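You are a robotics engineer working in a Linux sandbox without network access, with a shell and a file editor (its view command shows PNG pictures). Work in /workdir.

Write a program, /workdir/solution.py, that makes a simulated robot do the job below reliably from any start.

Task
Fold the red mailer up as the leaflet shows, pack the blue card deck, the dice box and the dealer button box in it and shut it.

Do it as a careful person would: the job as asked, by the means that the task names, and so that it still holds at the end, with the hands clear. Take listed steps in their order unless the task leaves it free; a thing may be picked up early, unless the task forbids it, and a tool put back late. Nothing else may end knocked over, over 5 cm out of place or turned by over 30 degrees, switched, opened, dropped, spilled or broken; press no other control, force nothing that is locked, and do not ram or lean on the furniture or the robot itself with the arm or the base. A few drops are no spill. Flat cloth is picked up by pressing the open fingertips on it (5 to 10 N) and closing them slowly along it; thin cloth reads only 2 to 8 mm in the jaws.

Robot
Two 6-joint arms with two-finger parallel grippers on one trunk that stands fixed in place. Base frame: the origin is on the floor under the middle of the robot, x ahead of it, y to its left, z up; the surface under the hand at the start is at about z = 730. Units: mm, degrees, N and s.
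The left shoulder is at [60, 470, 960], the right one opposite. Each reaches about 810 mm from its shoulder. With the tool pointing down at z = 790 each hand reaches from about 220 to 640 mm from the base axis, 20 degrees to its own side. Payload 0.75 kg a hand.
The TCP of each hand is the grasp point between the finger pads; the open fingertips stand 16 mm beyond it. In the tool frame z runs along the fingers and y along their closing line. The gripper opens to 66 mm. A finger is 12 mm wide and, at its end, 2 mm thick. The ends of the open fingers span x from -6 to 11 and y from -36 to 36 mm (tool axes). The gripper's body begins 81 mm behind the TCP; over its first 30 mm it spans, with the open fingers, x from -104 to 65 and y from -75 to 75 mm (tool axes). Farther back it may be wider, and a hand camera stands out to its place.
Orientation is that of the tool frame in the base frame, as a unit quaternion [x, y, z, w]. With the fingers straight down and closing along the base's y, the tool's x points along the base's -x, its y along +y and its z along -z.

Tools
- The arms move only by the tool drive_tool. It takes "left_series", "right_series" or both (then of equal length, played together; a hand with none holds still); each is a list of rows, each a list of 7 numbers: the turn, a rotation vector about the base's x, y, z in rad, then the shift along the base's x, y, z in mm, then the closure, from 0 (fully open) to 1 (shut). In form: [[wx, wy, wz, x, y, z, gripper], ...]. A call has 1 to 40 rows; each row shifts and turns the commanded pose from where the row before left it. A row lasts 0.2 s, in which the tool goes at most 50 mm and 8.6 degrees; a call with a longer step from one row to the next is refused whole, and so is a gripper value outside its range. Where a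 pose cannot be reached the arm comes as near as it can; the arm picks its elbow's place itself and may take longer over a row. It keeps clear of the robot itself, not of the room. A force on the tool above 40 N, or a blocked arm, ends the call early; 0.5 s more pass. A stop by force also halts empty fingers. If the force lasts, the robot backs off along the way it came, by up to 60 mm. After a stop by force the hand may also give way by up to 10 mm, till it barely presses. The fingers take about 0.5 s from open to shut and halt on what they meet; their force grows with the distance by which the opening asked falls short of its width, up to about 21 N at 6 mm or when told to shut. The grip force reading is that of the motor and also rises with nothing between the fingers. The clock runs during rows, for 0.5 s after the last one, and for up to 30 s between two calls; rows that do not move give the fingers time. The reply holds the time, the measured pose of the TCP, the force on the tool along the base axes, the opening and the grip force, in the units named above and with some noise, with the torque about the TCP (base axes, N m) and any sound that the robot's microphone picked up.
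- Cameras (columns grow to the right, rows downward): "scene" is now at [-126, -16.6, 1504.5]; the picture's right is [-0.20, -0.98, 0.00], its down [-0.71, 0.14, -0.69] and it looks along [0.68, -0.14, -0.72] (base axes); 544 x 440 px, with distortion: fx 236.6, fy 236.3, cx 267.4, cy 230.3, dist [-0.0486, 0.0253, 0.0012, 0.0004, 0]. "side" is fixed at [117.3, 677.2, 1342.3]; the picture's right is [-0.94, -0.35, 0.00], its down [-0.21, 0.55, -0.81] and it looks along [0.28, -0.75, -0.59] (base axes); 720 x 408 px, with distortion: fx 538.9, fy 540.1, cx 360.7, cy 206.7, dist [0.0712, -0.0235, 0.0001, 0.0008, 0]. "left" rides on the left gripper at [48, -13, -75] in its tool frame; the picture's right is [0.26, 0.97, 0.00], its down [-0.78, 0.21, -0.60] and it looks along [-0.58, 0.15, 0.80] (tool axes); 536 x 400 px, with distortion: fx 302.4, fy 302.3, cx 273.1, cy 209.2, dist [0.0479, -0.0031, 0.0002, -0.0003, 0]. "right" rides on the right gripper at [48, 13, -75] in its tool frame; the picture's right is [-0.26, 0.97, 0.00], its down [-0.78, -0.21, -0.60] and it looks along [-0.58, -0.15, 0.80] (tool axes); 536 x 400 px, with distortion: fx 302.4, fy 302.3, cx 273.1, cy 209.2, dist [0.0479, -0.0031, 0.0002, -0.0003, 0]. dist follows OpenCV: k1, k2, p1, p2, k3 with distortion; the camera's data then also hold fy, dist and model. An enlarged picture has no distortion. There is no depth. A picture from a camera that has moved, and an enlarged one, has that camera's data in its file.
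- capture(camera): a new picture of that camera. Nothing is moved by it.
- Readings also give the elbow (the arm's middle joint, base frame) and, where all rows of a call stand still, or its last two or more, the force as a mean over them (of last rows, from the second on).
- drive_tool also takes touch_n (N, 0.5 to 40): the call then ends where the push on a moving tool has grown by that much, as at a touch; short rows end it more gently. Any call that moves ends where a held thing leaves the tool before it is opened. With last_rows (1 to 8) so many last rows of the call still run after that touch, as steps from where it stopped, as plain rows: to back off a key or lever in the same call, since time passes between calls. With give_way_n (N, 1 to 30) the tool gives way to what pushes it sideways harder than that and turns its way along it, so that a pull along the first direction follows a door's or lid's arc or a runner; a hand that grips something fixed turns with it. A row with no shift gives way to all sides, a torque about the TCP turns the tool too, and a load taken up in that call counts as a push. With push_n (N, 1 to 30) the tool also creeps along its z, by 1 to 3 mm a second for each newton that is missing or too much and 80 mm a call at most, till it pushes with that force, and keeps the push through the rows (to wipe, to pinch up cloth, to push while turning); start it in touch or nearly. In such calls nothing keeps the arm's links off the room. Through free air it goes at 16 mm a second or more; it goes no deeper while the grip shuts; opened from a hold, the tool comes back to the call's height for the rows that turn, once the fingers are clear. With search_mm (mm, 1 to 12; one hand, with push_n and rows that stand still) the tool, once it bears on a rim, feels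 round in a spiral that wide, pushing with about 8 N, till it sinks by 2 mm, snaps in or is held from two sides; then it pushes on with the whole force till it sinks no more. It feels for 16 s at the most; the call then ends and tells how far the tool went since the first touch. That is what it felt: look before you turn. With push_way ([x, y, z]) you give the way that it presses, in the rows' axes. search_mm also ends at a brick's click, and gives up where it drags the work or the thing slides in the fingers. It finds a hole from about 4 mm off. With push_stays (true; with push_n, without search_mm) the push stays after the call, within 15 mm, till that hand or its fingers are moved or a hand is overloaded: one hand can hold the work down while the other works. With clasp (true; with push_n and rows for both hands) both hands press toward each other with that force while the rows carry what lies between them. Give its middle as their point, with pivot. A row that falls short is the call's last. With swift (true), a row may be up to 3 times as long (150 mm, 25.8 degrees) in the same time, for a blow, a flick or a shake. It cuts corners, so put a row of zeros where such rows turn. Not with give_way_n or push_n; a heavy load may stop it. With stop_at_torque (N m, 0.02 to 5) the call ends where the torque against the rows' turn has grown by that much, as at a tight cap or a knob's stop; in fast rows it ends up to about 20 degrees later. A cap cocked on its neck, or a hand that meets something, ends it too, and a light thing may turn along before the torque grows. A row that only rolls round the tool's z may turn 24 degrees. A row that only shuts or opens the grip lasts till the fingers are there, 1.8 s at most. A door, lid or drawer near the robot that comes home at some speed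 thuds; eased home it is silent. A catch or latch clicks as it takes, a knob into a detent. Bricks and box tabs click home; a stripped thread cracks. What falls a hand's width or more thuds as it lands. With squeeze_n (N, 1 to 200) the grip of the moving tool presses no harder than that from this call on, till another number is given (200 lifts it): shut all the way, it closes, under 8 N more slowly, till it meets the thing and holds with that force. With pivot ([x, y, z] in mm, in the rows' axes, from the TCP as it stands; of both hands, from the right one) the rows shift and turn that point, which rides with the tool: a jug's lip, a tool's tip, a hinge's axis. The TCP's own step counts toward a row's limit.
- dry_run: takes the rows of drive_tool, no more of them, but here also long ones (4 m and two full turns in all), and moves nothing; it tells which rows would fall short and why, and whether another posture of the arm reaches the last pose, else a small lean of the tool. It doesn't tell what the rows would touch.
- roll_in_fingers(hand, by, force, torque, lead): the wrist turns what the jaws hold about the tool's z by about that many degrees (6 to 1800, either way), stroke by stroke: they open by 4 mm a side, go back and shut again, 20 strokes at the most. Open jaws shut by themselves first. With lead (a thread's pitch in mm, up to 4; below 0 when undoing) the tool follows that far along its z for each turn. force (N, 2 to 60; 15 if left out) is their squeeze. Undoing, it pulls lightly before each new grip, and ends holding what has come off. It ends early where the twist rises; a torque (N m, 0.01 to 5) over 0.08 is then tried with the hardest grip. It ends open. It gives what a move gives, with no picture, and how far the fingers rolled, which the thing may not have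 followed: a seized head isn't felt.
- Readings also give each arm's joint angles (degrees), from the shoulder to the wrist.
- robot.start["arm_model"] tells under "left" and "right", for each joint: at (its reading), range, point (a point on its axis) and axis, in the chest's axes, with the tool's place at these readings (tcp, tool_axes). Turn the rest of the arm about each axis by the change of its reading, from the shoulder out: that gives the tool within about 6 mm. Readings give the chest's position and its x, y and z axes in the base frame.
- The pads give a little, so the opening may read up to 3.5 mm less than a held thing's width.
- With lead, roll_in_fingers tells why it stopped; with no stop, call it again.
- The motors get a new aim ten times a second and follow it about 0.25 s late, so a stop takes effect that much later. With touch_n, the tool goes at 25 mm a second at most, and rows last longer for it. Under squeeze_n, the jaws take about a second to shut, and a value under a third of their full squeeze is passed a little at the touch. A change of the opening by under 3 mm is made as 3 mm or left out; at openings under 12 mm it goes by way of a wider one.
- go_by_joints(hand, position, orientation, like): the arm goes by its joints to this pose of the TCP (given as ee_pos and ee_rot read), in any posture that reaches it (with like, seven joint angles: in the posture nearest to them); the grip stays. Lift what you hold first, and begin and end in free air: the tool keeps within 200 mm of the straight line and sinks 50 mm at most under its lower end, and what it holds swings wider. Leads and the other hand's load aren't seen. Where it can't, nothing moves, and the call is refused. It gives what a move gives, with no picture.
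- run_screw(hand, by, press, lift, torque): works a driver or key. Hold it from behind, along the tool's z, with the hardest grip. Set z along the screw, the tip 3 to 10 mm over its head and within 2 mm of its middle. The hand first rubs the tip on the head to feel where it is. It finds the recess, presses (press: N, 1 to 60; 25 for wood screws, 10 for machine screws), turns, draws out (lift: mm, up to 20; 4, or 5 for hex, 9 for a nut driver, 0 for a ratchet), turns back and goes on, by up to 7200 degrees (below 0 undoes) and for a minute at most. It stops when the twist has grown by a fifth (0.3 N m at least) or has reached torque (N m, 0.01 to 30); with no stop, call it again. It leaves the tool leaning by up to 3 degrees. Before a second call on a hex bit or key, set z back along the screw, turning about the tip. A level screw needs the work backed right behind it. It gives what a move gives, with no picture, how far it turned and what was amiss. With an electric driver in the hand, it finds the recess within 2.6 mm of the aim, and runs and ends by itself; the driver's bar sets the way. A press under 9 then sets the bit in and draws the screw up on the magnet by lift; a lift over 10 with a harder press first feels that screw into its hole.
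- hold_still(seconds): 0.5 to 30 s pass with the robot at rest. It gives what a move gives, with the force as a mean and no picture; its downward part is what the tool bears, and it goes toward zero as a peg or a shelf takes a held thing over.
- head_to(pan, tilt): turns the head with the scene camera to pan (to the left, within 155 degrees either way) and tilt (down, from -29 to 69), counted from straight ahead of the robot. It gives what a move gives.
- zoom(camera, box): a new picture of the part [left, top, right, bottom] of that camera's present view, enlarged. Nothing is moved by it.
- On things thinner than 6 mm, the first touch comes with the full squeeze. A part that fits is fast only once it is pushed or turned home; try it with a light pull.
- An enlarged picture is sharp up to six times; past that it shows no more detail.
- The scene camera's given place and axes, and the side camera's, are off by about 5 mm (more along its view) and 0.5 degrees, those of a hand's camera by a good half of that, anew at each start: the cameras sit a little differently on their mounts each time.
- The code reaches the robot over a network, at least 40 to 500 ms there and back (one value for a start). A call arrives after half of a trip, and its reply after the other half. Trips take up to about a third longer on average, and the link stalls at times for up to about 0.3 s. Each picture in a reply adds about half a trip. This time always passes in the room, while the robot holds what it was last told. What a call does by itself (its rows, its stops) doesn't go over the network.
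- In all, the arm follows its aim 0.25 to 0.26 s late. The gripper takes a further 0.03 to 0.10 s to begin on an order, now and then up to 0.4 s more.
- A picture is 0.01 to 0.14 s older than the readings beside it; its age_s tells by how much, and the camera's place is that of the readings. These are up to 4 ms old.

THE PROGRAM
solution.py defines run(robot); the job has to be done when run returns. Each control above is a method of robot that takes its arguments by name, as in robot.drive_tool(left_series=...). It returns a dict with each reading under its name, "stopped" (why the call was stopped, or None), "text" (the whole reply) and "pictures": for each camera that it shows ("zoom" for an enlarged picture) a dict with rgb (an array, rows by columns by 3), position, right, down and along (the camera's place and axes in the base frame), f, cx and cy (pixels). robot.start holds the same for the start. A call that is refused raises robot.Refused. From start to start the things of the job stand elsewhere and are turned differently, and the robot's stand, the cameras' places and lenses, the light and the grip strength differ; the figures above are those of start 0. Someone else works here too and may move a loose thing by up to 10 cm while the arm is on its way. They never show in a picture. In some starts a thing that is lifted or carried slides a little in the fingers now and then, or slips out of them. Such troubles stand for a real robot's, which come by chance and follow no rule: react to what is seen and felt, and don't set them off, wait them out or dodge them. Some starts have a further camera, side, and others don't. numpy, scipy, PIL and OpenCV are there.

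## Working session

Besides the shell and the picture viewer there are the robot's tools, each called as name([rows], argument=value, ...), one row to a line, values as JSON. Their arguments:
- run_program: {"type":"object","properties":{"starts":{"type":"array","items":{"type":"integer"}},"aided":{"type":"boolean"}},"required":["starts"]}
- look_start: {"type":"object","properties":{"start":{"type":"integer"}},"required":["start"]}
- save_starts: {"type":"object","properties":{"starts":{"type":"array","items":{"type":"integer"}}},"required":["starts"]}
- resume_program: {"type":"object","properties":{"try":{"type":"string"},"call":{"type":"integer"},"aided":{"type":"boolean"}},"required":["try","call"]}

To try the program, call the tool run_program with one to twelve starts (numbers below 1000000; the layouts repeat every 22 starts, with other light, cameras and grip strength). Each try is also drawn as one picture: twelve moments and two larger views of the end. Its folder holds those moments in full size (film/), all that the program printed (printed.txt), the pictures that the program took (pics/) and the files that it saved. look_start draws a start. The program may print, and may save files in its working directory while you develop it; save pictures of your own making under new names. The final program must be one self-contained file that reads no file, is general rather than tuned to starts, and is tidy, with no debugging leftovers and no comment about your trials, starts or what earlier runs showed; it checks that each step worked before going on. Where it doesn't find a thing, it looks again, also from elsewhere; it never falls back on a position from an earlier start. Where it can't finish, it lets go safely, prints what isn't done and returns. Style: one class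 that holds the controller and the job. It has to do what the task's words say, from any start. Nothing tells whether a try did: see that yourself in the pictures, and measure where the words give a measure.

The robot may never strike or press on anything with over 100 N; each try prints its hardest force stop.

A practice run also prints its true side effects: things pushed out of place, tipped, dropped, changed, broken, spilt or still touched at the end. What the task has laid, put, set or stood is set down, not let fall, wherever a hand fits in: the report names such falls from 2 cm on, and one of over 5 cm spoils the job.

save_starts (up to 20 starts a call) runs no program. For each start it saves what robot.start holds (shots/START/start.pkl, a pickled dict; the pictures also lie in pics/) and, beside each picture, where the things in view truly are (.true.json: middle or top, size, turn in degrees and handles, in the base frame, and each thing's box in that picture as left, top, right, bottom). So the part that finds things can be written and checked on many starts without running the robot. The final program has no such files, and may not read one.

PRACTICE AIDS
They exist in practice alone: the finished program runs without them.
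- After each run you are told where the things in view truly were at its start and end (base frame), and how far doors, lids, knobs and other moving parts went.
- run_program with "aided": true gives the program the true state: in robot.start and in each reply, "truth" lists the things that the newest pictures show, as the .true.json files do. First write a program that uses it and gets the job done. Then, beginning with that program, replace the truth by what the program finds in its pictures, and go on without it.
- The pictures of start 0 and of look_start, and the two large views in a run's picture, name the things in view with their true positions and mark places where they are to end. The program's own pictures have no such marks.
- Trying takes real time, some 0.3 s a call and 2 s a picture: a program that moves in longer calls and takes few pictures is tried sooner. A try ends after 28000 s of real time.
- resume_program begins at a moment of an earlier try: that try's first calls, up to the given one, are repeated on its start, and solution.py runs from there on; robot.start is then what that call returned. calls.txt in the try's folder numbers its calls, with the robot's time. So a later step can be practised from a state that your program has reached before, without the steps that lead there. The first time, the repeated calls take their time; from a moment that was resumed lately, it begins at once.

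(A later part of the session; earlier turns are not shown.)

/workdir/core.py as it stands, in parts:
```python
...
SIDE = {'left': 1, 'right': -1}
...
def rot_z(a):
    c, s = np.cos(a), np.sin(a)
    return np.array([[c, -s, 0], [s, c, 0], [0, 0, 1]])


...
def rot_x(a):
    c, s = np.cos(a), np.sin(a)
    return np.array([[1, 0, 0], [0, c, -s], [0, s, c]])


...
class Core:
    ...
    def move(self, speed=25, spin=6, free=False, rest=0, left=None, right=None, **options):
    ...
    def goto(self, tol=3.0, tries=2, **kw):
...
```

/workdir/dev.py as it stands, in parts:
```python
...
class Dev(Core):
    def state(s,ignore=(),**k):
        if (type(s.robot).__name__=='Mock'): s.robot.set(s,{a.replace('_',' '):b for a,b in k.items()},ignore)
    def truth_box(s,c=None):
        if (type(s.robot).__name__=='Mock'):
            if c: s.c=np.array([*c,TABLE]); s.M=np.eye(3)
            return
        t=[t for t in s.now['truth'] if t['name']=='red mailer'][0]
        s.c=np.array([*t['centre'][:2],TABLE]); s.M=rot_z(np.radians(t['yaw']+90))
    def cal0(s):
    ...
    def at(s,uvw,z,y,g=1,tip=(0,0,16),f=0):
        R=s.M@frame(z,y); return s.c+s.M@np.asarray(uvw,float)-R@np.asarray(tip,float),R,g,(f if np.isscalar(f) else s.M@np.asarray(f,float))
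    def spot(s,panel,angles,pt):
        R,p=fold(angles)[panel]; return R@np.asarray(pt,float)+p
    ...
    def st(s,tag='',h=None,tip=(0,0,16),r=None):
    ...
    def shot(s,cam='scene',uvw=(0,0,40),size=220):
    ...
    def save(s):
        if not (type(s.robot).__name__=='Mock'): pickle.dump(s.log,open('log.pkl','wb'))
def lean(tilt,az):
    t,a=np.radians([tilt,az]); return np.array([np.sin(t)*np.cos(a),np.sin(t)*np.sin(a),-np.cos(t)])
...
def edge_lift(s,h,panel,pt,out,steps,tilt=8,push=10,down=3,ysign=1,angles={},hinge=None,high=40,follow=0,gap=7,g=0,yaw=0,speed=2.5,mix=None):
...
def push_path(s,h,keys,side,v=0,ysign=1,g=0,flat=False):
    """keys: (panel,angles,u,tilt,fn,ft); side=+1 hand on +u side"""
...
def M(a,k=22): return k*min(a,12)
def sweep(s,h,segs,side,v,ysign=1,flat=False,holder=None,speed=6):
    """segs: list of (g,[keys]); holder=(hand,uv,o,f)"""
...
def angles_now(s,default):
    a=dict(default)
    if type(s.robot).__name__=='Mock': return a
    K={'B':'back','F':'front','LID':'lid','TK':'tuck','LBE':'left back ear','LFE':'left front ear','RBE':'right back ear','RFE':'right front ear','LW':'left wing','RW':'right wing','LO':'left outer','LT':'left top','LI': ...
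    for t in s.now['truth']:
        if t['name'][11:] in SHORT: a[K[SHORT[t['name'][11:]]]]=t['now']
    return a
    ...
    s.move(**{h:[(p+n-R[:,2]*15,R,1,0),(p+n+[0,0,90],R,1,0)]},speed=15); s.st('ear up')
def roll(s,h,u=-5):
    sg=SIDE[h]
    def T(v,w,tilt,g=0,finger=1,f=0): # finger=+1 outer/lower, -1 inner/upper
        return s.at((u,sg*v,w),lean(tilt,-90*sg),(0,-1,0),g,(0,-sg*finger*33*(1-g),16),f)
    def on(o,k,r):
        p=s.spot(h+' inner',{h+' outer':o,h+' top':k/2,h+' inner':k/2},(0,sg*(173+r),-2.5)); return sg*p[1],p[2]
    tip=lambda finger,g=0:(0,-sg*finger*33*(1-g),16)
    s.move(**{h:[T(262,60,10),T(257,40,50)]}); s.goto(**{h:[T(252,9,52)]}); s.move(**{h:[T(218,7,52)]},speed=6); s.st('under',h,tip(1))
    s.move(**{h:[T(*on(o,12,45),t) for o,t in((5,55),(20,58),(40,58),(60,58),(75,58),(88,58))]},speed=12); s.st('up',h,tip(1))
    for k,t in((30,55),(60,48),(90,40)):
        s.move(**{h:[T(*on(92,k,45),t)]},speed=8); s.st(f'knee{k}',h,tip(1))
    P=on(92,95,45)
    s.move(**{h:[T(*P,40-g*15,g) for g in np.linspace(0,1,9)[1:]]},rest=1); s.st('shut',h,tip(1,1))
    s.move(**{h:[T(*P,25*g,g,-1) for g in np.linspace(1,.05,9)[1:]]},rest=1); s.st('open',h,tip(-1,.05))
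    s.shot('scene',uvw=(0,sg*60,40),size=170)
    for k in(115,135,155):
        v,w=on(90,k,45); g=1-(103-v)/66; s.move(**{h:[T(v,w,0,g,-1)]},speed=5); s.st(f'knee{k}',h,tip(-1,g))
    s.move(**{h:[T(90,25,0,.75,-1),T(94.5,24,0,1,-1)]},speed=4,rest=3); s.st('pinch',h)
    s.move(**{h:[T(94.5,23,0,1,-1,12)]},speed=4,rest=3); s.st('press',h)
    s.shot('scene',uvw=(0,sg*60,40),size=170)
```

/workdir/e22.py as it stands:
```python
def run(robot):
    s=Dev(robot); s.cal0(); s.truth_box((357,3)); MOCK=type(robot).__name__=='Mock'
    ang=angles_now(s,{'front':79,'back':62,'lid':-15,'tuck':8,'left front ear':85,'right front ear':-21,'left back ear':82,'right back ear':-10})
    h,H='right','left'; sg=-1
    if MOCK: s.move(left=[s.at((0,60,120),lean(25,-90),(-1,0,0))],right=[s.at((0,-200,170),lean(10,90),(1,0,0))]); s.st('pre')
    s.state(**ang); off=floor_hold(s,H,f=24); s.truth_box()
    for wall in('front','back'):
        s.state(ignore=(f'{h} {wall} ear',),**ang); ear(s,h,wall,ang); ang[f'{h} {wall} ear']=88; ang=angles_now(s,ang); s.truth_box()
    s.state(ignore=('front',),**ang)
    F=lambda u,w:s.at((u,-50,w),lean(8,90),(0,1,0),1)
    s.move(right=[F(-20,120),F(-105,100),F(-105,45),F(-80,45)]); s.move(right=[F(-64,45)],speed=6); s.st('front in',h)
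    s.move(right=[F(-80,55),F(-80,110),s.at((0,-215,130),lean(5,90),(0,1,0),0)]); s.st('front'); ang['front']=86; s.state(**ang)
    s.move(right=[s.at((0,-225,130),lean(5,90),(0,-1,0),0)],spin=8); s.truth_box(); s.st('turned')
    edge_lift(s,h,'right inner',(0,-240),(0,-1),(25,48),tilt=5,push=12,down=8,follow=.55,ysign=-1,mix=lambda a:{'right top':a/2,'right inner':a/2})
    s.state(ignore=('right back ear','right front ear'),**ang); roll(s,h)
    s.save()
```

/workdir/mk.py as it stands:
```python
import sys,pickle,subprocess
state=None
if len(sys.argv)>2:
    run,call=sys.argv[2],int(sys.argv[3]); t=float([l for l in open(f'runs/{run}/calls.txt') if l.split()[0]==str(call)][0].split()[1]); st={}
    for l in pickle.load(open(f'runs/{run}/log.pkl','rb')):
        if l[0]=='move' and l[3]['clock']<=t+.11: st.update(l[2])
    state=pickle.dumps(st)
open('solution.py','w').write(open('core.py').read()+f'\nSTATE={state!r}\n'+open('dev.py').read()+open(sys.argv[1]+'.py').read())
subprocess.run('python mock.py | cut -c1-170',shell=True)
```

```bash
cd /workdir
grep -n "front\|turned" runs/030_start0/printed.txt | cut -c1-30; awk '$2>340 && $2<362' runs/030_start0/calls.txt
python - <<'EOF'
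d=open('dev.py').read()
i=d.index("def roll(s,h"); d=d[:i]+'''def roll(s,h,u=-5):
    sg=SIDE[h]
    def T(v,w,tilt,g=0,finger=1,f=0,back=0): # finger=+1 outer/lower, -1 inner/upper
        z=rot_x(-sg*np.radians(tilt))@lean(back,0); y=rot_x(-sg*np.radians(tilt))@[0,1,0]
        return s.at((u,sg*v,w),z,y,g,(0,sg*finger*33*(1-g),16),f)
    def on(o,k,r):
        p=s.spot(h+' inner',{h+' outer':o,h+' top':k*.4,h+' inner':k*.6},(0,sg*(173+r),-2.5)); return sg*p[1],p[2]
    tip=lambda finger,g=0:(0,sg*finger*33*(1-g),16)
    s.move(**{h:[T(262,60,10),T(257,40,50)]}); s.goto(**{h:[T(252,9,52)]}); s.move(**{h:[T(218,7,52)]},speed=6); s.st('under',h,tip(1))
    s.move(**{h:[T(*on(o,k,45),t) for o,k,t in((5,18,55),(20,25,58),(40,25,58),(60,25,58),(80,28,58),(90,35,55))]},speed=12); s.st('up',h,tip(1))
    s.move(**{h:[T(*on(91,k,r),t,g) for k,r,t,g in((45,44,50,0),(55,43,43,.2),(65,42,35,.4),(72,40,26,.6),(80,38,15,.78),(86,37,5,.78))]},speed=8); s.st('knee',h,tip(1,.78))
    s.move(**{h:[T(*on(91,84,51),0,g,-1,back=6) for g in np.linspace(.78,0,7)[1:]]},rest=1); s.st('open',h,tip(-1,0))
    s.shot('scene',uvw=(0,sg*60,40),size=170)
    for k in(105,125,145,160):
        v,w=on(90,k,48); g=1-(103-v)/66; s.move(**{h:[T(v,w,0,g,-1,back=10)]},speed=5); s.st(f'knee{k}',h,tip(-1,g))
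    s.move(**{h:[T(88,22,0,.8,-1,back=10),T(94.5,22,0,1,-1,back=10)]},speed=4,rest=3); s.st('pinch',h)
    s.move(**{h:[T(94.5,21,0,1,-1,12,back=10)]},speed=4,rest=3); s.st('press',h)
    s.shot('scene',uvw=(0,sg*60,40),size=170)
'''
open('dev.py','w').write(d)
open('e23.py','w').write('''def run(robot):
    s=Dev(robot); s.cal0(); s.truth_box((358,2)); MOCK=type(robot).__name__=='Mock'
    ang=angles_now(s,{'front':88,'back':61,'lid':-15,'tuck':8,'left front ear':85,'right front ear':88,'left back ear':82,'right back ear':84})
    h,H='right','left'; sg=-1
    if MOCK: s.move(left=[s.at((0,34,3),lean(24,-90),(-1,0,0))],right=[s.at((0,-215,130),lean(5,90),(0,1,0))]); s.st('pre')
    s.state(ignore=('right back ear','right front ear'),**ang)
    edge_lift(s,h,'right inner',(0,-240),(0,-1),(25,48),tilt=5,push=12,down=8,follow=.55,ysign=1,mix=lambda a:{'right top':a*.35,'right inner':a*.65})
    roll(s,h)
    s.save()
''')
EOF
```

```text
10:front in   t=333 box [358.0
11:front      t=336 box [358.0
12:turned     t=343 box [358.0
138 342.6 s drive_tool
139 344.2 s drive_tool
140 345.4 s drive_tool
141 346.7 s drive_tool
142 347.9 s drive_tool
143 349.1 s drive_tool
144 352.7 s drive_tool
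145 356.1 s drive_tool
146 359.4 s drive_tool
147 361.9 s drive_tool
```

```bash
cd /workdir && sed -n 137p runs/030_start0/calls.txt; python mk.py e23 030_start0 137 | cut -c1-10,56- | grep =
```

```text
137 336.1 s drive_tool
knee      nds=35
open      ands=37
knee105   hands=36
knee125   hands=32
knee145   hands=29
knee160   hands=30
pinch     hands=32
press     hands=34
```

resume_program(try="030_start0", call=137, aided=true)

```text
start 0: the program ran to its end; ended at 387 s after 23 calls; force stops 1, the hardest at 40 N; side effects: mo box is still touched; mo box right inner is still touched; picture: runs/031_start0/film.png
truly, at the start (base frame, mm): red mailer middle [312.0, -46.0, 731.0], turned -83.0 degrees; blue card deck middle [551.0, 270.0, 739.0], turned -101.0 degrees; red mailer inside top [316.0, -45.0, 733.0], turned -83.0 degrees; dice box middle [527.0, -207.0, 739.0], turned 27.0 degrees; dealer button box middle [532.0, -305.0, 738.0], turned 78.0 degrees; red mailer left back ear middle [388.0, 86.0, 731.0], turned to 0.0 degrees (shut 90.0, open 0.0); red mailer left outer wall middle [295.0, 86.0, 731.0], turned to -0.0 degrees (shut 90.0, open 0.0); red mailer left wall top middle [291.0, 123.0, 731.0], turned to 0.0 degrees (shut 90.0, open 0.0); red mailer left inner wall middle [286.0, 159.0, 731.0], turned to 0.0 degrees (shut 90.0, open 0.0); red mailer back wall middle [404.0, -34.0, 731.0], turned to -0.0 degrees (shut 90.0, open 0.0); red mailer left front ear middle [206.0, 63.0, 731.0], turned to -0.0 degrees (shut 90.0, open 0.0); red mailer left lid wing middle [481.0, 89.0, 731.0], turned to 0.0 degrees (shut 90.0, open 0.0); red mailer right inner wall middle [338.0, -251.0, 731.0], turned to 0.0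 degrees (shut 90.0, open 0.0); red mailer right wall top middle [333.0, -214.0, 731.0], turned to 0.0 degrees (shut 90.0, open 0.0); red mailer right back ear middle [418.0, -154.0, 731.0], turned to 0.0 degrees (shut 90.0, open 0.0); red mailer right outer wall middle [329.0, -177.0, 731.0], turned to -0.0 degrees (shut 90.0, open 0.0)
truly, at the end (base frame, mm): red mailer middle [358.0, -1.0, 731.0], turned -89.0 degrees; blue card deck middle [553.0, 286.0, 739.0], turned -120.0 degrees; red mailer inside top [362.0, -1.0, 733.0], turned -89.0 degrees; dice box middle [582.0, -193.0, 739.0], turned 9.0 degrees; dealer button box middle [532.0, -305.0, 738.0], turned 78.0 degrees; red mailer right inner wall middle [359.0, -80.0, 793.0], turned to 115.3 degrees (shut 90.0, open 0.0); red mailer right wall top middle [360.0, -110.0, 802.0], turned to 6.4 degrees (shut 90.0, open 0.0); red mailer right front ear middle [326.0, -96.0, 765.0], turned to 89.8 degrees (shut 90.0, open 0.0); red mailer right outer wall middle [360.0, -105.0, 765.0], turned to 80.6 degrees (shut 90.0, open 0.0); red mailer left front ear middle [323.0, 96.0, 765.0], turned to 84.5 degrees (shut 90.0, open 0.0); red mailer front wall middle [298.0, -2.0, 765.0], turned to 88.4 degrees (shut 90.0, open 0.0); red mailer left back ear middle [407.0, 99.0, 772.0], turned to 81.8 degrees (shut 90.0, open 0.0); red mailer right back ear middle [421.0, -71.0, 766.0], turned to 151.9 degrees (shut 90.0, open 0.0); red mailer back wall middle [432.0, 0.0, 762.0], turned to 64.1 degrees (shut 90.0, open 0.0); red mailer left outer wall middle [356.0, 132.0, 732.0], turned to 0.0 degrees (shut 90.0, open 0.0); red mailer left wall top middle [356.0, 169.0, 732.0], turned to -0.1 degrees (shut 90.0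, open 0.0)
truly, parts that move: red mailer left back ear turns from 90 (shut) to 0 (open) degrees: 0 at the start, 0 to 81.9 on the way, 81.8 at the end; red mailer left outer wall turns from 90 (shut) to 0 (open) degrees: -0 at the start, -0 to 0.1 on the way, 0 at the end; red mailer left wall top turns from 90 (shut) to 0 (open) degrees: 0 at the start, -0.1 to 0 on the way, -0.1 at the end; red mailer left inner wall turns from 90 (shut) to 0 (open) degrees: 0 at the start, 0 to 0 on the way, -0 at the end; red mailer back wall turns from 90 (shut) to 0 (open) degrees: -0 at the start, -0 to 76.2 on the way, 64.1 at the end; red mailer left front ear turns from 90 (shut) to 0 (open) degrees: -0 at the start, -0 to 84.6 on the way, 84.5 at the end; red mailer left lid wing turns from 90 (shut) to 0 (open) degrees: 0 at the start, 0 to 0.1 on the way, 0.1 at the end; red mailer right inner wall turns from 90 (shut) to 0 (open) degrees: 0 at the start, 0 to 115.3 on the way, 115.3 at the end
 LBE=81.8 LFE=84.5 LO=0.1 LT=-0.1 RBE=84.1 RFE=88.2 RI=12.6 RT=12.1 
lift48     t=352 box [358.0, 2.0, 731.0] 1 tilt 0 r:[  -1.7 -219.3   48.9] F[ -6.9 -15.3   7.4] w66  B=60.6 F=88.2 LBE=81.8 LFE=84.5 LO=0.1 LT=-0.1 RBE=84.1 RFE=88.2 RI=33.8 RT=13.8 
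rel        t=354 box [358.0, 2.0, 731.0] 1 tilt 0 r:[  -1.  -248.    56.3] F[ 6.2  7.4 -4.7] w66  B=60.6 F=88.2 LBE=81.8 LFE=84.5 LO=0.1 LT=-0.1 RBE=84.1 RFE=88.2 RI=12.8 RO=0.2 RT=-0.4 
under      t=363 box [358.0, 2.0, 731.0] 1 tilt 0 r:[  -5.9 -218.7    5.7] F[-5.1 -3.5  3.4] w66  B=60.6 F=88.2 LBE=81.8 LFE=84.5 LO=0.1 LT=-0.1 RBE=84.1 RFE=88.2 RI=13.8 RO=1.0 RT=0.8 
up         t=368 box [358.0, 2.0, 731.0] 1 tilt 0 r:[ -5.5 -74.5 114.2] F[-6.1 -6.5  2.2] w66  B=60.6 F=88.2 LBE=81.8 LFE=84.5 LO=0.1 LT=-0.1 RBE=90.6 RFE=90.0 RI=24.2 RO=90.4 RT=8.1 
knee       t=371 box [358.0, 2.0, 731.0] 1 tilt 0 r:[ -6.6 -54.9  82.8] F[-5.8 -7.2  3.4] w15  B=60.6 F=88.1 LBE=81.8 LFE=84.5 LO=0.1 LT=-0.1 RBE=85.8 RFE=88.9 RI=74.9 RO=83.3 RT=15.3 
open       t=374 box [358.0, 2.0, 731.0] 1 tilt 0 r:[ -7.3 -42.1  81.9] F[ 5.9  9.5 -1.6] w66  B=60.6 F=88.1 LBE=81.8 LFE=84.5 LO=0.1 LT=-0.1 RBE=84.1 RFE=88.2 RI=92.0 RO=44.3 RT=13.3 
knee105    t=377 box [358.0, 2.0, 731.0] 1 tilt 0 r:[ -6.7 -39.2  76.7] F[ 0.   2.1 15.7] w57  B=60.5 F=88.1 LBE=81.8 LFE=84.5 LO=0.1 LT=-0.1 RBE=91.1 RFE=88.2 RI=101.0 RO=51.4 RT=12.8 RW=0.1 
knee125    t=378 box [358.0, 2.0, 731.0] 1 tilt 0 r:[ -6.2 -31.4  77.3] F[-1.2  5.4 24.3] w50  B=62.4 F=88.1 LBE=81.8 LFE=84.5 LO=0.1 LT=-0.1 RBE=112.6 RFE=88.2 RI=100.8 RO=63.0 RT=12.4 RW=0.1 
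knee145    t=380 box [358.0, 2.0, 731.0] 1 tilt 0 r:[ -6.1 -30.1  75.3] F[-1.4  8.5 28. ] w39  B=67.7 F=88.1 LBE=81.8 LFE=84.5 LID=-15.0 LO=0.1 LT=-0.1 RBE=133.0 RFE=88.2 RI=100.4 RO=72.7 RT=12.3 
knee160    t=381 box [358.0, 2.0, 731.0] 1 tilt 0 r:[ -6.1 -33.5  70.6] F[ 0.3 14.5 29.5] w27  B=76.2 F=88.1 LBE=81.8 LFE=84.5 LID=-15.2 LO=0.1 LT=-0.1 RBE=152.7 RFE=88.5 RI=100.2 RO=79.9 RT=12.3 
  !! ['stopped in row 2 (right hand): the force on the tool passed its limit at 40 N (the readings are from after the stop); the commanded pose is now the measured one']
pinch      t=382 box [358.0, 2.0, 731.0] 1 tilt 0 r:[ -6.1 -56.1  60.2] F[-0.6 -1.2  1.6] w13  B=66.6 F=88.1 LBE=81.8 LFE=84.5 LO=0.1 LT=-0.1 RBE=154.1 RFE=88.8 RI=113.8 RO=80.9 RT=8.4 RW=0.1 
press      t=386 box [358.0, 0.0, 731.0] 1 tilt 0 r:[ -5.6 -57.2  57.2] F[ 0.4 11.1 24.7] w0  B=64.2 F=88.3 LBE=81.8 LFE=84.5 RBE=151.5 RFE=89.7 RI=114.5 RO=80.1 RT=6.7 RW=0.1
```

```bash
cd /workdir
python - <<'EOF'
d=open('dev.py').read()
i=d.index("    s.move(**{h:[T(*on(o,k,45),t) for o,k,t in((5,18,55)"); d=d[:i]+'''    s.move(**{h:[T(*on(o,k,45),t) for o,k,t in((5,18,55),(20,25,58),(40,25,58),(60,25,58),(80,28,58),(90,35,58))]},speed=14); s.st('up',h,tip(1))
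    s.move(**{h:[T(*on(o,k,45),t) for o,k,t in((70,25,58),(45,18,58))]+[T(225,85,60),T(255,80,62),T(225,100,62,0,-1)]},speed=20); s.st('off',h,tip(-1))
    s.move(**{h:[T(*on(o,k,48),t,0,-1) for o,k,t in((40,15,62),(55,22,62),(72,28,62),(90,35,60))]},speed=12); s.st('up2',h,tip(-1))
    def K(k,t,back):
        v,w=on(90,k,48); return T(v,w,t,max(0,1-(101-v)/np.cos(np.radians(t))/66),-1,back=back)
    for seg in(((45,54,0),(55,48,0),(65,42,0),(75,35,2)),((85,28,4),(95,22,6),(105,17,8),(115,12,10)),((125,8,10),(135,5,10),(145,2,10)),((155,0,10),(165,0,10))):
        path=[K(*a) for a in seg]; s.move(**{h:path},speed=6); s.st(f'knee{seg[-1][0]}',h,tip(-1,path[-1][2]))
    s.move(**{h:[T(94.5,22,0,1,-1,back=10)]},speed=4,rest=3); s.st('pinch',h)
    s.move(**{h:[T(94.5,21,0,1,-1,12,back=10)]},speed=4,rest=3); s.st('press',h)
    s.shot('scene',uvw=(0,sg*60,40),size=170)
'''
open('dev.py','w').write(d)
EOF
python mk.py e23 030_start0 137 | cut -c1-10,56- | grep =
```

```text
knee145   hands=32
knee165   hands=30
pinch     hands=33
press     hands=34
```

resume_program(try="030_start0", call=137, aided=true)

```text
start 0: the program ran to its end; ended at 386 s after 21 calls; force stops 0; side effects: mo box is still touched; mo box right side is still touched; mo box right inner is still touched; picture: runs/032_start0/film.png
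truly, at the start (base frame, mm): red mailer middle [312.0, -46.0, 731.0], turned -83.0 degrees; blue card deck middle [551.0, 270.0, 739.0], turned -101.0 degrees; red mailer inside top [316.0, -45.0, 733.0], turned -83.0 degrees; dice box middle [527.0, -207.0, 739.0], turned 27.0 degrees; dealer button box middle [532.0, -305.0, 738.0], turned 78.0 degrees; red mailer left back ear middle [388.0, 86.0, 731.0], turned to 0.0 degrees (shut 90.0, open 0.0); red mailer left outer wall middle [295.0, 86.0, 731.0], turned to -0.0 degrees (shut 90.0, open 0.0); red mailer left wall top middle [291.0, 123.0, 731.0], turned to 0.0 degrees (shut 90.0, open 0.0); red mailer left inner wall middle [286.0, 159.0, 731.0], turned to 0.0 degrees (shut 90.0, open 0.0); red mailer back wall middle [404.0, -34.0, 731.0], turned to -0.0 degrees (shut 90.0, open 0.0); red mailer left front ear middle [206.0, 63.0, 731.0], turned to -0.0 degrees (shut 90.0, open 0.0); red mailer left lid wing middle [481.0, 89.0, 731.0], turned to 0.0 degrees (shut 90.0, open 0.0); red mailer right inner wall middle [338.0, -251.0, 731.0], turned to 0.0 degrees (shut 90.0, open 0.0); red mailer right wall top middle [333.0, -214.0, 731.0], turned to 0.0 degrees (shut 90.0, open 0.0); red mailer right back ear middle [418.0, -154.0, 731.0], turned to 0.0 degrees (shut 90.0, open 0.0); red mailer right outer wall middle [329.0, -177.0, 731.0], turned to -0.0 degrees (shut 90.0, open 0.0)
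truly, at the end (base frame, mm): red mailer middle [358.0, 2.0, 731.0], turned -89.0 degrees; blue card deck middle [553.0, 286.0, 739.0], turned -120.0 degrees; red mailer inside top [362.0, 2.0, 733.0], turned -89.0 degrees; dice box middle [582.0, -193.0, 739.0], turned 9.0 degrees; dealer button box middle [532.0, -305.0, 738.0], turned 78.0 degrees; red mailer right inner wall middle [359.0, -69.0, 783.0], turned to 108.8 degrees (shut 90.0, open 0.0); red mailer right wall top middle [359.0, -95.0, 803.0], turned to 23.6 degrees (shut 90.0, open 0.0); red mailer right outer wall middle [359.0, -96.0, 766.0], turned to 89.8 degrees (shut 90.0, open 0.0); red mailer right front ear middle [325.0, -93.0, 765.0], turned to 89.5 degrees (shut 90.0, open 0.0); red mailer right back ear middle [410.0, -92.0, 773.0], turned to 90.2 degrees (shut 90.0, open 0.0); red mailer left front ear middle [323.0, 99.0, 765.0], turned to 84.5 degrees (shut 90.0, open 0.0); red mailer front wall middle [298.0, 1.0, 765.0], turned to 88.1 degrees (shut 90.0, open 0.0); red mailer left back ear middle [408.0, 102.0, 773.0], turned to 81.8 degrees (shut 90.0, open 0.0); red mailer back wall middle [433.0, 3.0, 762.0], turned to 61.8 degrees (shut 90.0, open 0.0); red mailer left outer wall middle [356.0, 135.0, 732.0], turned to 0.1 degrees (shut 90.0, open 0.0); red mailer left wall top middle [356.0, 172.0, 732.0], turned to -0.1 degrees (shut 90.0, open 0.0)
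truly, parts that move: red mailer left back ear turns from 90 (shut) to 0 (open) degrees: 0 at the start, 0 to 81.8 on the way, 81.8 at the end; red mailer left outer wall turns from 90 (shut) to 0 (open) degrees: -0 at the start, -0 to 0.1 on the way, 0.1 at the end; red mailer left wall top turns from 90 (shut) to 0 (open) degrees: 0 at the start, -0.1 to 0 on the way, -0.1 at the end; red mailer left inner wall turns from 90 (shut) to 0 (open) degrees: 0 at the start, 0 to 0 on the way, 0 at the end; red mailer back wall turns from 90 (shut) to 0 (open) degrees: -0 at the start, -0 to 61.8 on the way, 61.8 at the end; red mailer left front ear turns from 90 (shut) to 0 (open) degrees: -0 at the start, -0 to 84.5 on the way, 84.5 at the end; red mailer left lid wing turns from 90 (shut) to 0 (open) degrees: 0 at the start, 0 to 0 on the way, 0 at the end; red mailer right inner wall turns from 90 (shut) to 0 (open) degrees: 0 at the start, 0 to 108.8 on the way, 108.8 at the end
. ] w66  B=60.6 F=88.2 LBE=81.8 LFE=84.5 LO=0.1 LT=-0.1 RBE=84.1 RFE=88.2 RO=0.1 RT=0.8 
lift25     t=347 box [358.0, 2.0, 731.0] 1 tilt 0 r:[  -0.4 -234.3   25.7] F[ -7.8 -17.8   5.7] w66  B=60.6 F=88.2 LBE=81.8 LFE=84.5 LO=0.1 LT=-0.1 RBE=84.1 RFE=88.2 RI=12.1 RT=11.5 
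lift48     t=350 box [358.0, 2.0, 731.0] 1 tilt 0 r:[   0.  -219.3   48.3] F[ -8.5 -16.7   7.7] w66  B=60.6 F=88.2 LBE=81.8 LFE=84.5 LO=0.1 LT=-0.1 RBE=84.1 RFE=88.2 RI=33.6 RT=13.2 
rel        t=352 box [358.0, 2.0, 731.0] 1 tilt 0 r:[   0.1 -245.8   55.3] F[ 5.7  7.8 -5.5] w66  B=60.6 F=88.2 LBE=81.8 LFE=84.5 LO=0.1 LT=-0.1 RBE=84.1 RFE=88.2 RI=12.3 RO=0.2 RT=-0.5 
under      t=361 box [358.0, 2.0, 731.0] 1 tilt 0 r:[  -3.4 -218.8    7.3] F[-5.6 -3.   4.6] w66  B=60.6 F=88.2 LBE=81.8 LFE=84.5 LO=0.1 LT=-0.1 RBE=84.1 RFE=88.2 RI=13.6 RO=1.3 RT=1.0 
up         t=366 box [358.0, 2.0, 731.0] 1 tilt 0 r:[ -4.7 -72.6 115.2] F[-6.  -6.9  3.4] w65  B=60.6 F=88.2 LBE=81.8 LFE=84.5 LO=0.1 LT=-0.1 RBE=90.7 RFE=90.0 RI=24.9 RO=90.4 RT=8.7 
off        t=369 box [358.0, 2.0, 731.0] 1 tilt 0 r:[  -4.4 -223.4   99.3] F[-3.8 -1.1  4.5] w66  B=60.6 F=88.1 LBE=81.8 LFE=84.5 LO=0.1 LT=-0.1 RBE=84.1 RFE=88.2 RI=14.3 RO=42.4 RT=1.4 
up2        t=373 box [358.0, 2.0, 731.0] 1 tilt 0 r:[ -5.1 -72.6 116.5] F[-5.2 -5.7  3.7] w65  B=60.6 F=88.1 LBE=81.8 LFE=84.5 LO=0.1 LT=-0.1 RBE=90.7 RFE=90.0 RI=24.5 RO=90.4 RT=8.7 
knee75     t=375 box [358.0, 2.0, 731.0] 1 tilt 0 r:[ -3.7 -48.8  92. ] F[ 0.3 -1.5 -3.9] w65  B=60.6 F=88.1 LBE=81.8 LFE=84.5 LO=0.1 LT=-0.1 RBE=93.3 RFE=90.1 RI=35.7 RO=90.4 RT=35.2 
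knee115    t=377 box [358.0, 2.0, 731.0] 1 tilt 0 r:[ -1.7 -47.9  61.2] F[-4.3 -8.9  5.5] w54  B=60.6 F=88.1 LBE=81.8 LFE=84.5 LO=0.1 LT=-0.1 RBE=94.4 RFE=91.8 RI=72.1 RO=90.4 RT=36.8 
knee145    t=379 box [358.0, 2.0, 731.0] 1 tilt 0 r:[ -1.4 -60.1  47.5] F[ -7.7 -13.   16.6] w41  B=61.0 F=88.1 LBE=81.8 LFE=84.5 LO=0.1 LT=-0.1 RBE=90.1 RFE=89.5 RI=106.3 RO=89.7 RT=23.6 
knee165    t=381 box [358.0, 2.0, 731.0] 1 tilt 0 r:[ -0.4 -67.8  46.7] F[-4.4 -4.7 20.7] w40  B=61.3 F=88.1 LBE=81.8 LFE=84.5 LO=0.1 LT=-0.1 RBE=90.1 RFE=89.5 RI=107.7 RO=89.7 RT=23.6 
pinch      t=382 box [358.0, 2.0, 731.0] 1 tilt 0 r:[ -0.5 -80.2  45.3] F[-0.6  3.2 19. ] w40  B=61.5 F=88.1 LBE=81.8 LFE=84.5 LO=0.1 LT=-0.1 RBE=90.0 RFE=89.5 RI=108.2 RO=89.7 RT=23.2 
press      t=385 box [358.0, 2.0, 731.0] 1 tilt 0 r:[ -0.4 -80.6  44.6] F[-5.7 -4.3 33.1] w39  B=61.7 F=88.1 LBE=81.8 LFE=84.5 LO=0.1 LT=-0.1 RBE=90.1 RFE=89.5 RI=108.8 RO=89.8 RT=23.4
```

```bash
cd /workdir
cat > e24.py <<'EOF'
def run(robot):
    s=Dev(robot); s.cal0(); s.truth_box((362,-20)); MOCK=type(robot).__name__=='Mock'
    if MOCK: s.M=rot_z(np.radians(86))
    ho=(lean(40,0),(0,-1,0)); uv=(-15,0); V=0
    def C(a,d,tilt,ft=0):
        f=M(a)/(68+d); return ('lid' if d>0 else 'back',{'back':a},127+d,tilt,f,ft*f)
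    H=('right',uv,ho,24); s.bias=-2
    if MOCK: s.move(left=push_path(s,'left',[C(128,-8,45)],1,V,-1,1),right=[s.at((*uv,3),*ho)]); s.st('pre')
    sweep(s,'left',[(1,[C(132,-8,42)])],1,V,ysign=-1,holder=H,speed=8)
    s.move(right=[s.at((*uv,4),*ho),s.at((-22,0,25),*ho),s.at((-70,0,85),lean(45,0),ho[1]),s.at((-190,0,120),lean(45,0),ho[1])],speed=12); s.st('left')
    sweep(s,'left',[(1,[C(140,-8,38),C(148,-8,34)]),(1,[C(157,-8,30)])],1,V,ysign=-1,speed=6)
    s.shot('scene',uvw=(0,0,60),size=250)
    Z=lambda a,tilt:('back',{'back':a},119,tilt,0,0)
    s.move(left=push_path(s,'left',[Z(135,40),Z(110,52),Z(85,66)],1,V,-1,1)+[s.at((130,0,70),lean(66,180),(1,0,0),1)],speed=10); s.st('back','left')
    s.shot('scene',uvw=(0,0,60),size=250); s.st('out')
    s.save()
EOF
python mk.py e24 026_start0 84 | cut -c1-10,56- | grep =
```

```text
pre       r:d405-table=16
132 b-1   r:d405-table=16
left      r:d405-table=16
```

resume_program(try="026_start0", call=84, aided=true)

```text
start 0: the program ran to its end; ended at 196 s after 8 calls; force stops 0; side effects: none; picture: runs/033_start0/film.png
truly, at the start (base frame, mm): red mailer middle [312.0, -46.0, 731.0], turned -83.0 degrees; blue card deck middle [551.0, 270.0, 739.0], turned -101.0 degrees; red mailer inside top [316.0, -45.0, 733.0], turned -83.0 degrees; dice box middle [527.0, -207.0, 739.0], turned 27.0 degrees; dealer button box middle [532.0, -305.0, 738.0], turned 78.0 degrees; red mailer left back ear middle [388.0, 86.0, 731.0], turned to 0.0 degrees (shut 90.0, open 0.0); red mailer left outer wall middle [295.0, 86.0, 731.0], turned to -0.0 degrees (shut 90.0, open 0.0); red mailer left wall top middle [291.0, 123.0, 731.0], turned to 0.0 degrees (shut 90.0, open 0.0); red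 mailer left inner wall middle [286.0, 159.0, 731.0], turned to 0.0 degrees (shut 90.0, open 0.0); red mailer back wall middle [404.0, -34.0, 731.0], turned to -0.0 degrees (shut 90.0, open 0.0); red mailer left front ear middle [206.0, 63.0, 731.0], turned to -0.0 degrees (shut 90.0, open 0.0); red mailer left lid wing middle [481.0, 89.0, 731.0], turned to 0.0 degrees (shut 90.0, open 0.0); red mailer right inner wall middle [338.0, -251.0, 731.0], turned to 0.0 degrees (shut 90.0, open 0.0); red mailer right wall top middle [333.0, -214.0, 731.0], turned to 0.0 degrees (shut 90.0, open 0.0); red mailer right back ear middle [418.0, -154.0, 731.0], turned to 0.0 degrees (shut 90.0, open 0.0); red mailer right outer wall middle [329.0, -177.0, 731.0], turned to -0.0 degrees (shut 90.0, open 0.0)
truly, at the end (base frame, mm): red mailer middle [355.0, -112.0, 732.0], turned 0.0 degrees; blue card deck middle [553.0, 286.0, 739.0], turned -120.0 degrees; red mailer inside top [355.0, -108.0, 733.0], turned 0.0 degrees; dice box middle [583.0, -185.0, 739.0], turned 1.0 degrees; dealer button box middle [532.0, -305.0, 738.0], turned 78.0 degrees; red mailer front wall middle [354.0, -179.0, 764.0], turned to 74.9 degrees (shut 90.0, open 0.0); red mailer lid middle [355.0, -1.0, 846.0], turned to 1.0 degrees (shut 90.0, open 0.0); red mailer tuck flap middle [355.0, 29.0, 928.0], turned to 8.3 degrees (shut 90.0, open 0.0); red mailer left front ear middle [235.0, -187.0, 761.0], turned to -20.3 degrees (shut 90.0, open 0.0); red mailer right lid wing middle [467.0, -2.0, 846.0], turned to 0.1 degrees (shut 90.0, open 0.0); red mailer right front ear middle [474.0, -188.0, 761.0], turned to -20.3 degrees (shut 90.0, open 0.0); red mailer back wall middle [355.0, -38.0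, 763.0], turned to 65.5 degrees (shut 90.0, open 0.0); red mailer left lid wing middle [243.0, -1.0, 846.0], turned to 0.1 degrees (shut 90.0, open 0.0); red mailer right back ear middle [476.0, -40.0, 761.0], turned to 0.2 degrees (shut 90.0, open 0.0); red mailer left outer wall middle [222.0, -111.0, 732.0], turned to 0.0 degrees (shut 90.0, open 0.0); red mailer left back ear middle [234.0, -39.0, 761.0], turned to 0.1 degrees (shut 90.0, open 0.0)
truly, parts that move: red mailer left back ear turns from 90 (shut) to 0 (open) degrees: 0 at the start, 0 to 0.1 on the way, 0.1 at the end; red mailer left outer wall turns from 90 (shut) to 0 (open) degrees: -0 at the start, -0 to -0 on the way, 0 at the end; red mailer left wall top turns from 90 (shut) to 0 (open) degrees: 0 at the start, 0 to 0 on the way, 0 at the end; red mailer left inner wall turns from 90 (shut) to 0 (open) degrees: 0 at the start, 0 to 0 on the way, 0 at the end; red mailer back wall turns from 90 (shut) to 0 (open) degrees: -0 at the start, -0 to 129.8 on the way, 65.5 at the end; red mailer left front ear turns from 90 (shut) to 0 (open) degrees: -0 at the start, -36.5 to -0 on the way, -20.3 at the end; red mailer left lid wing turns from 90 (shut) to 0 (open) degrees: 0 at the start, 0 to 0.1 on the way, 0.1 at the end; red mailer right inner wall turns from 90 (shut) to 0 (open) degrees: 0 at the start, 0 to 0 on the way, 0 at the end
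132 b-0    t=181 box [362.0, -20.0, 731.0] 86 tilt 0 l:[18.8  3.9 51.8] F[10.7  6.6  8.7] w0  B=129.8 F=62.2 LBE=0.1 LFE=-9.7 LID=-8.6 LW=0.1 RBE=0.2 RFE=-9.6 RW=0.1 TK=8.4 
      holder [-14.1  -0.7   3.7] [ 6.  -5.  13.5]
left       t=187 box [358.0, -79.0, 731.0] 87 tilt 0  B=84.1 F=73.8 LBE=0.1 LFE=-18.5 LID=0.1 LW=0.1 RBE=0.2 RFE=-18.5 RW=0.1 TK=8.3 
148 b-3    t=189 box [355.0, -101.0, 732.0] 88 tilt 0 l:[ 7.1  8.2 31.3] F[7.6 6.6 2.6] w0  B=84.6 F=74.6 LBE=0.1 LFE=-19.6 LID=1.0 LW=0.1 RBE=0.2 RFE=-19.6 RW=0.1 TK=8.3 
157 b-3    t=190 box [355.0, -110.0, 732.0] 89 tilt 0 l:[ 5.   7.3 26.4] F[9.5 7.  3.1] w0  B=84.8 F=74.9 LBE=0.1 LFE=-20.0 LID=1.0 LW=0.1 RBE=0.2 RFE=-20.0 RW=0.1 TK=8.3 
back       t=195 box [355.0, -112.0, 732.0] 90 tilt 0 l:[128.2   1.7  68.9] F[-3.5 -5.  -7.3] w0  B=65.5 F=74.9 LBE=0.1 LFE=-20.3 LID=1.0 LW=0.1 RBE=0.2 RFE=-20.3 RW=0.1 TK=8.3 
out        t=195 box [355.0, -112.0, 732.0] 90 tilt 0  B=65.5 F=74.9 LBE=0.1 LFE=-20.3 LID=1.0 LW=0.1 RBE=0.2 RFE=-20.3 RW=0.1 TK=8.3
```

```bash
cd /workdir
awk '$2>368 && $2<378' runs/032_start0/calls.txt
cat > e25.py <<'EOF'
def run(robot):
    s=Dev(robot); s.cal0(); s.truth_box((358,2)); MOCK=type(robot).__name__=='Mock'
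    ang=angles_now(s,{'front':88,'back':61,'lid':-15,'tuck':8,'left front ear':85,'right front ear':88,'left back ear':82,'right back ear':84})
    h,H='right','left'; sg=-1; u=-5
    def T(v,w,tilt,g=0,finger=1,f=0,back=0):
        z=rot_x(-sg*np.radians(tilt))@lean(back,0); y=rot_x(-sg*np.radians(tilt))@[0,1,0]
        return s.at((u,sg*v,w),z,y,g,(0,sg*finger*33*(1-g),16),f)
    def on(o,k,r):
        p=s.spot(h+' inner',{h+' outer':o,h+' top':k*.4,h+' inner':k*.6},(0,sg*(173+r),-2.5)); return sg*p[1],p[2]
    tip=lambda finger,g=0:(0,sg*finger*33*(1-g),16)
    def K(k,t,back):
        v,w=on(90,k,48); return T(v,w,t,max(0,1-(101-v)/np.cos(np.radians(t))/66),-1,back=back)
    if MOCK: s.move(left=[s.at((0,34,3),lean(24,-90),(-1,0,0))],right=[K(35,60,0)]); s.st('pre')
    s.state(ignore=('right back ear','right front ear'),**ang)
    def seg(*keys):
        path=[K(*a) for a in keys]; s.move(**{h:path},speed=6); s.st(f'knee{keys[-1][0]}',h,tip(-1,path[-1][2]))
    seg((45,54,0),(55,48,2),(65,42,4),(75,35,7),(85,28,10),(95,22,13),(105,17,16),(115,12,18))
    o=(lean(24,-90),(-1,0,0))
    s.move(left=[s.at((0,34,4),*o),s.at((0,45,40),*o),s.at((0,90,110),*o),s.at((20,230,120),lean(40,-90),(-1,0,0))],speed=15); s.st('left')
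    L=lambda b,l,v,off=4:s.at(s.spot('lid',{'back':b,'lid':l},(200,v,-off)),lean(66,-112),(0,1,0),1)
    s.move(left=[L(ang['back'],-15,210,40)]); s.goto(left=[L(ang['back'],-15,65,28)],tol=6); s.st('behind','left')
    s.state(ignore=('right back ear','right front ear','lid','left wing'),**dict(ang,back=90,lid=-12))
    s.move(left=[L(b,l,65) for b,l in((ang['back'],-15),(75,-15),(88,-14),(92,-8))],speed=8); s.st('pushed','left'); s.truth_box()
    seg((125,8,18),(135,5,18),(145,2,18)); seg((155,0,18),(165,0,18))
    s.move(**{h:[T(94.5,22,0,1,-1,back=18)]},speed=4,rest=3); s.st('pinch',h)
    s.move(**{h:[T(94.5,21,0,1,-1,12,back=18)]},speed=4,rest=3); s.st('press',h)
    s.shot('scene',uvw=(0,sg*60,40),size=170)
    s.move(**{h:[T(94.5,22,0,1,-1,0,back=18),T(84.5,22,0,.7,-1,0,back=18)]},rest=3); s.st('opened',h)
    s.save()
EOF

```

```text
149 369.0 s drive_tool
150 373.0 s drive_tool
151 375.1 s drive_tool
152 377.2 s drive_tool
```

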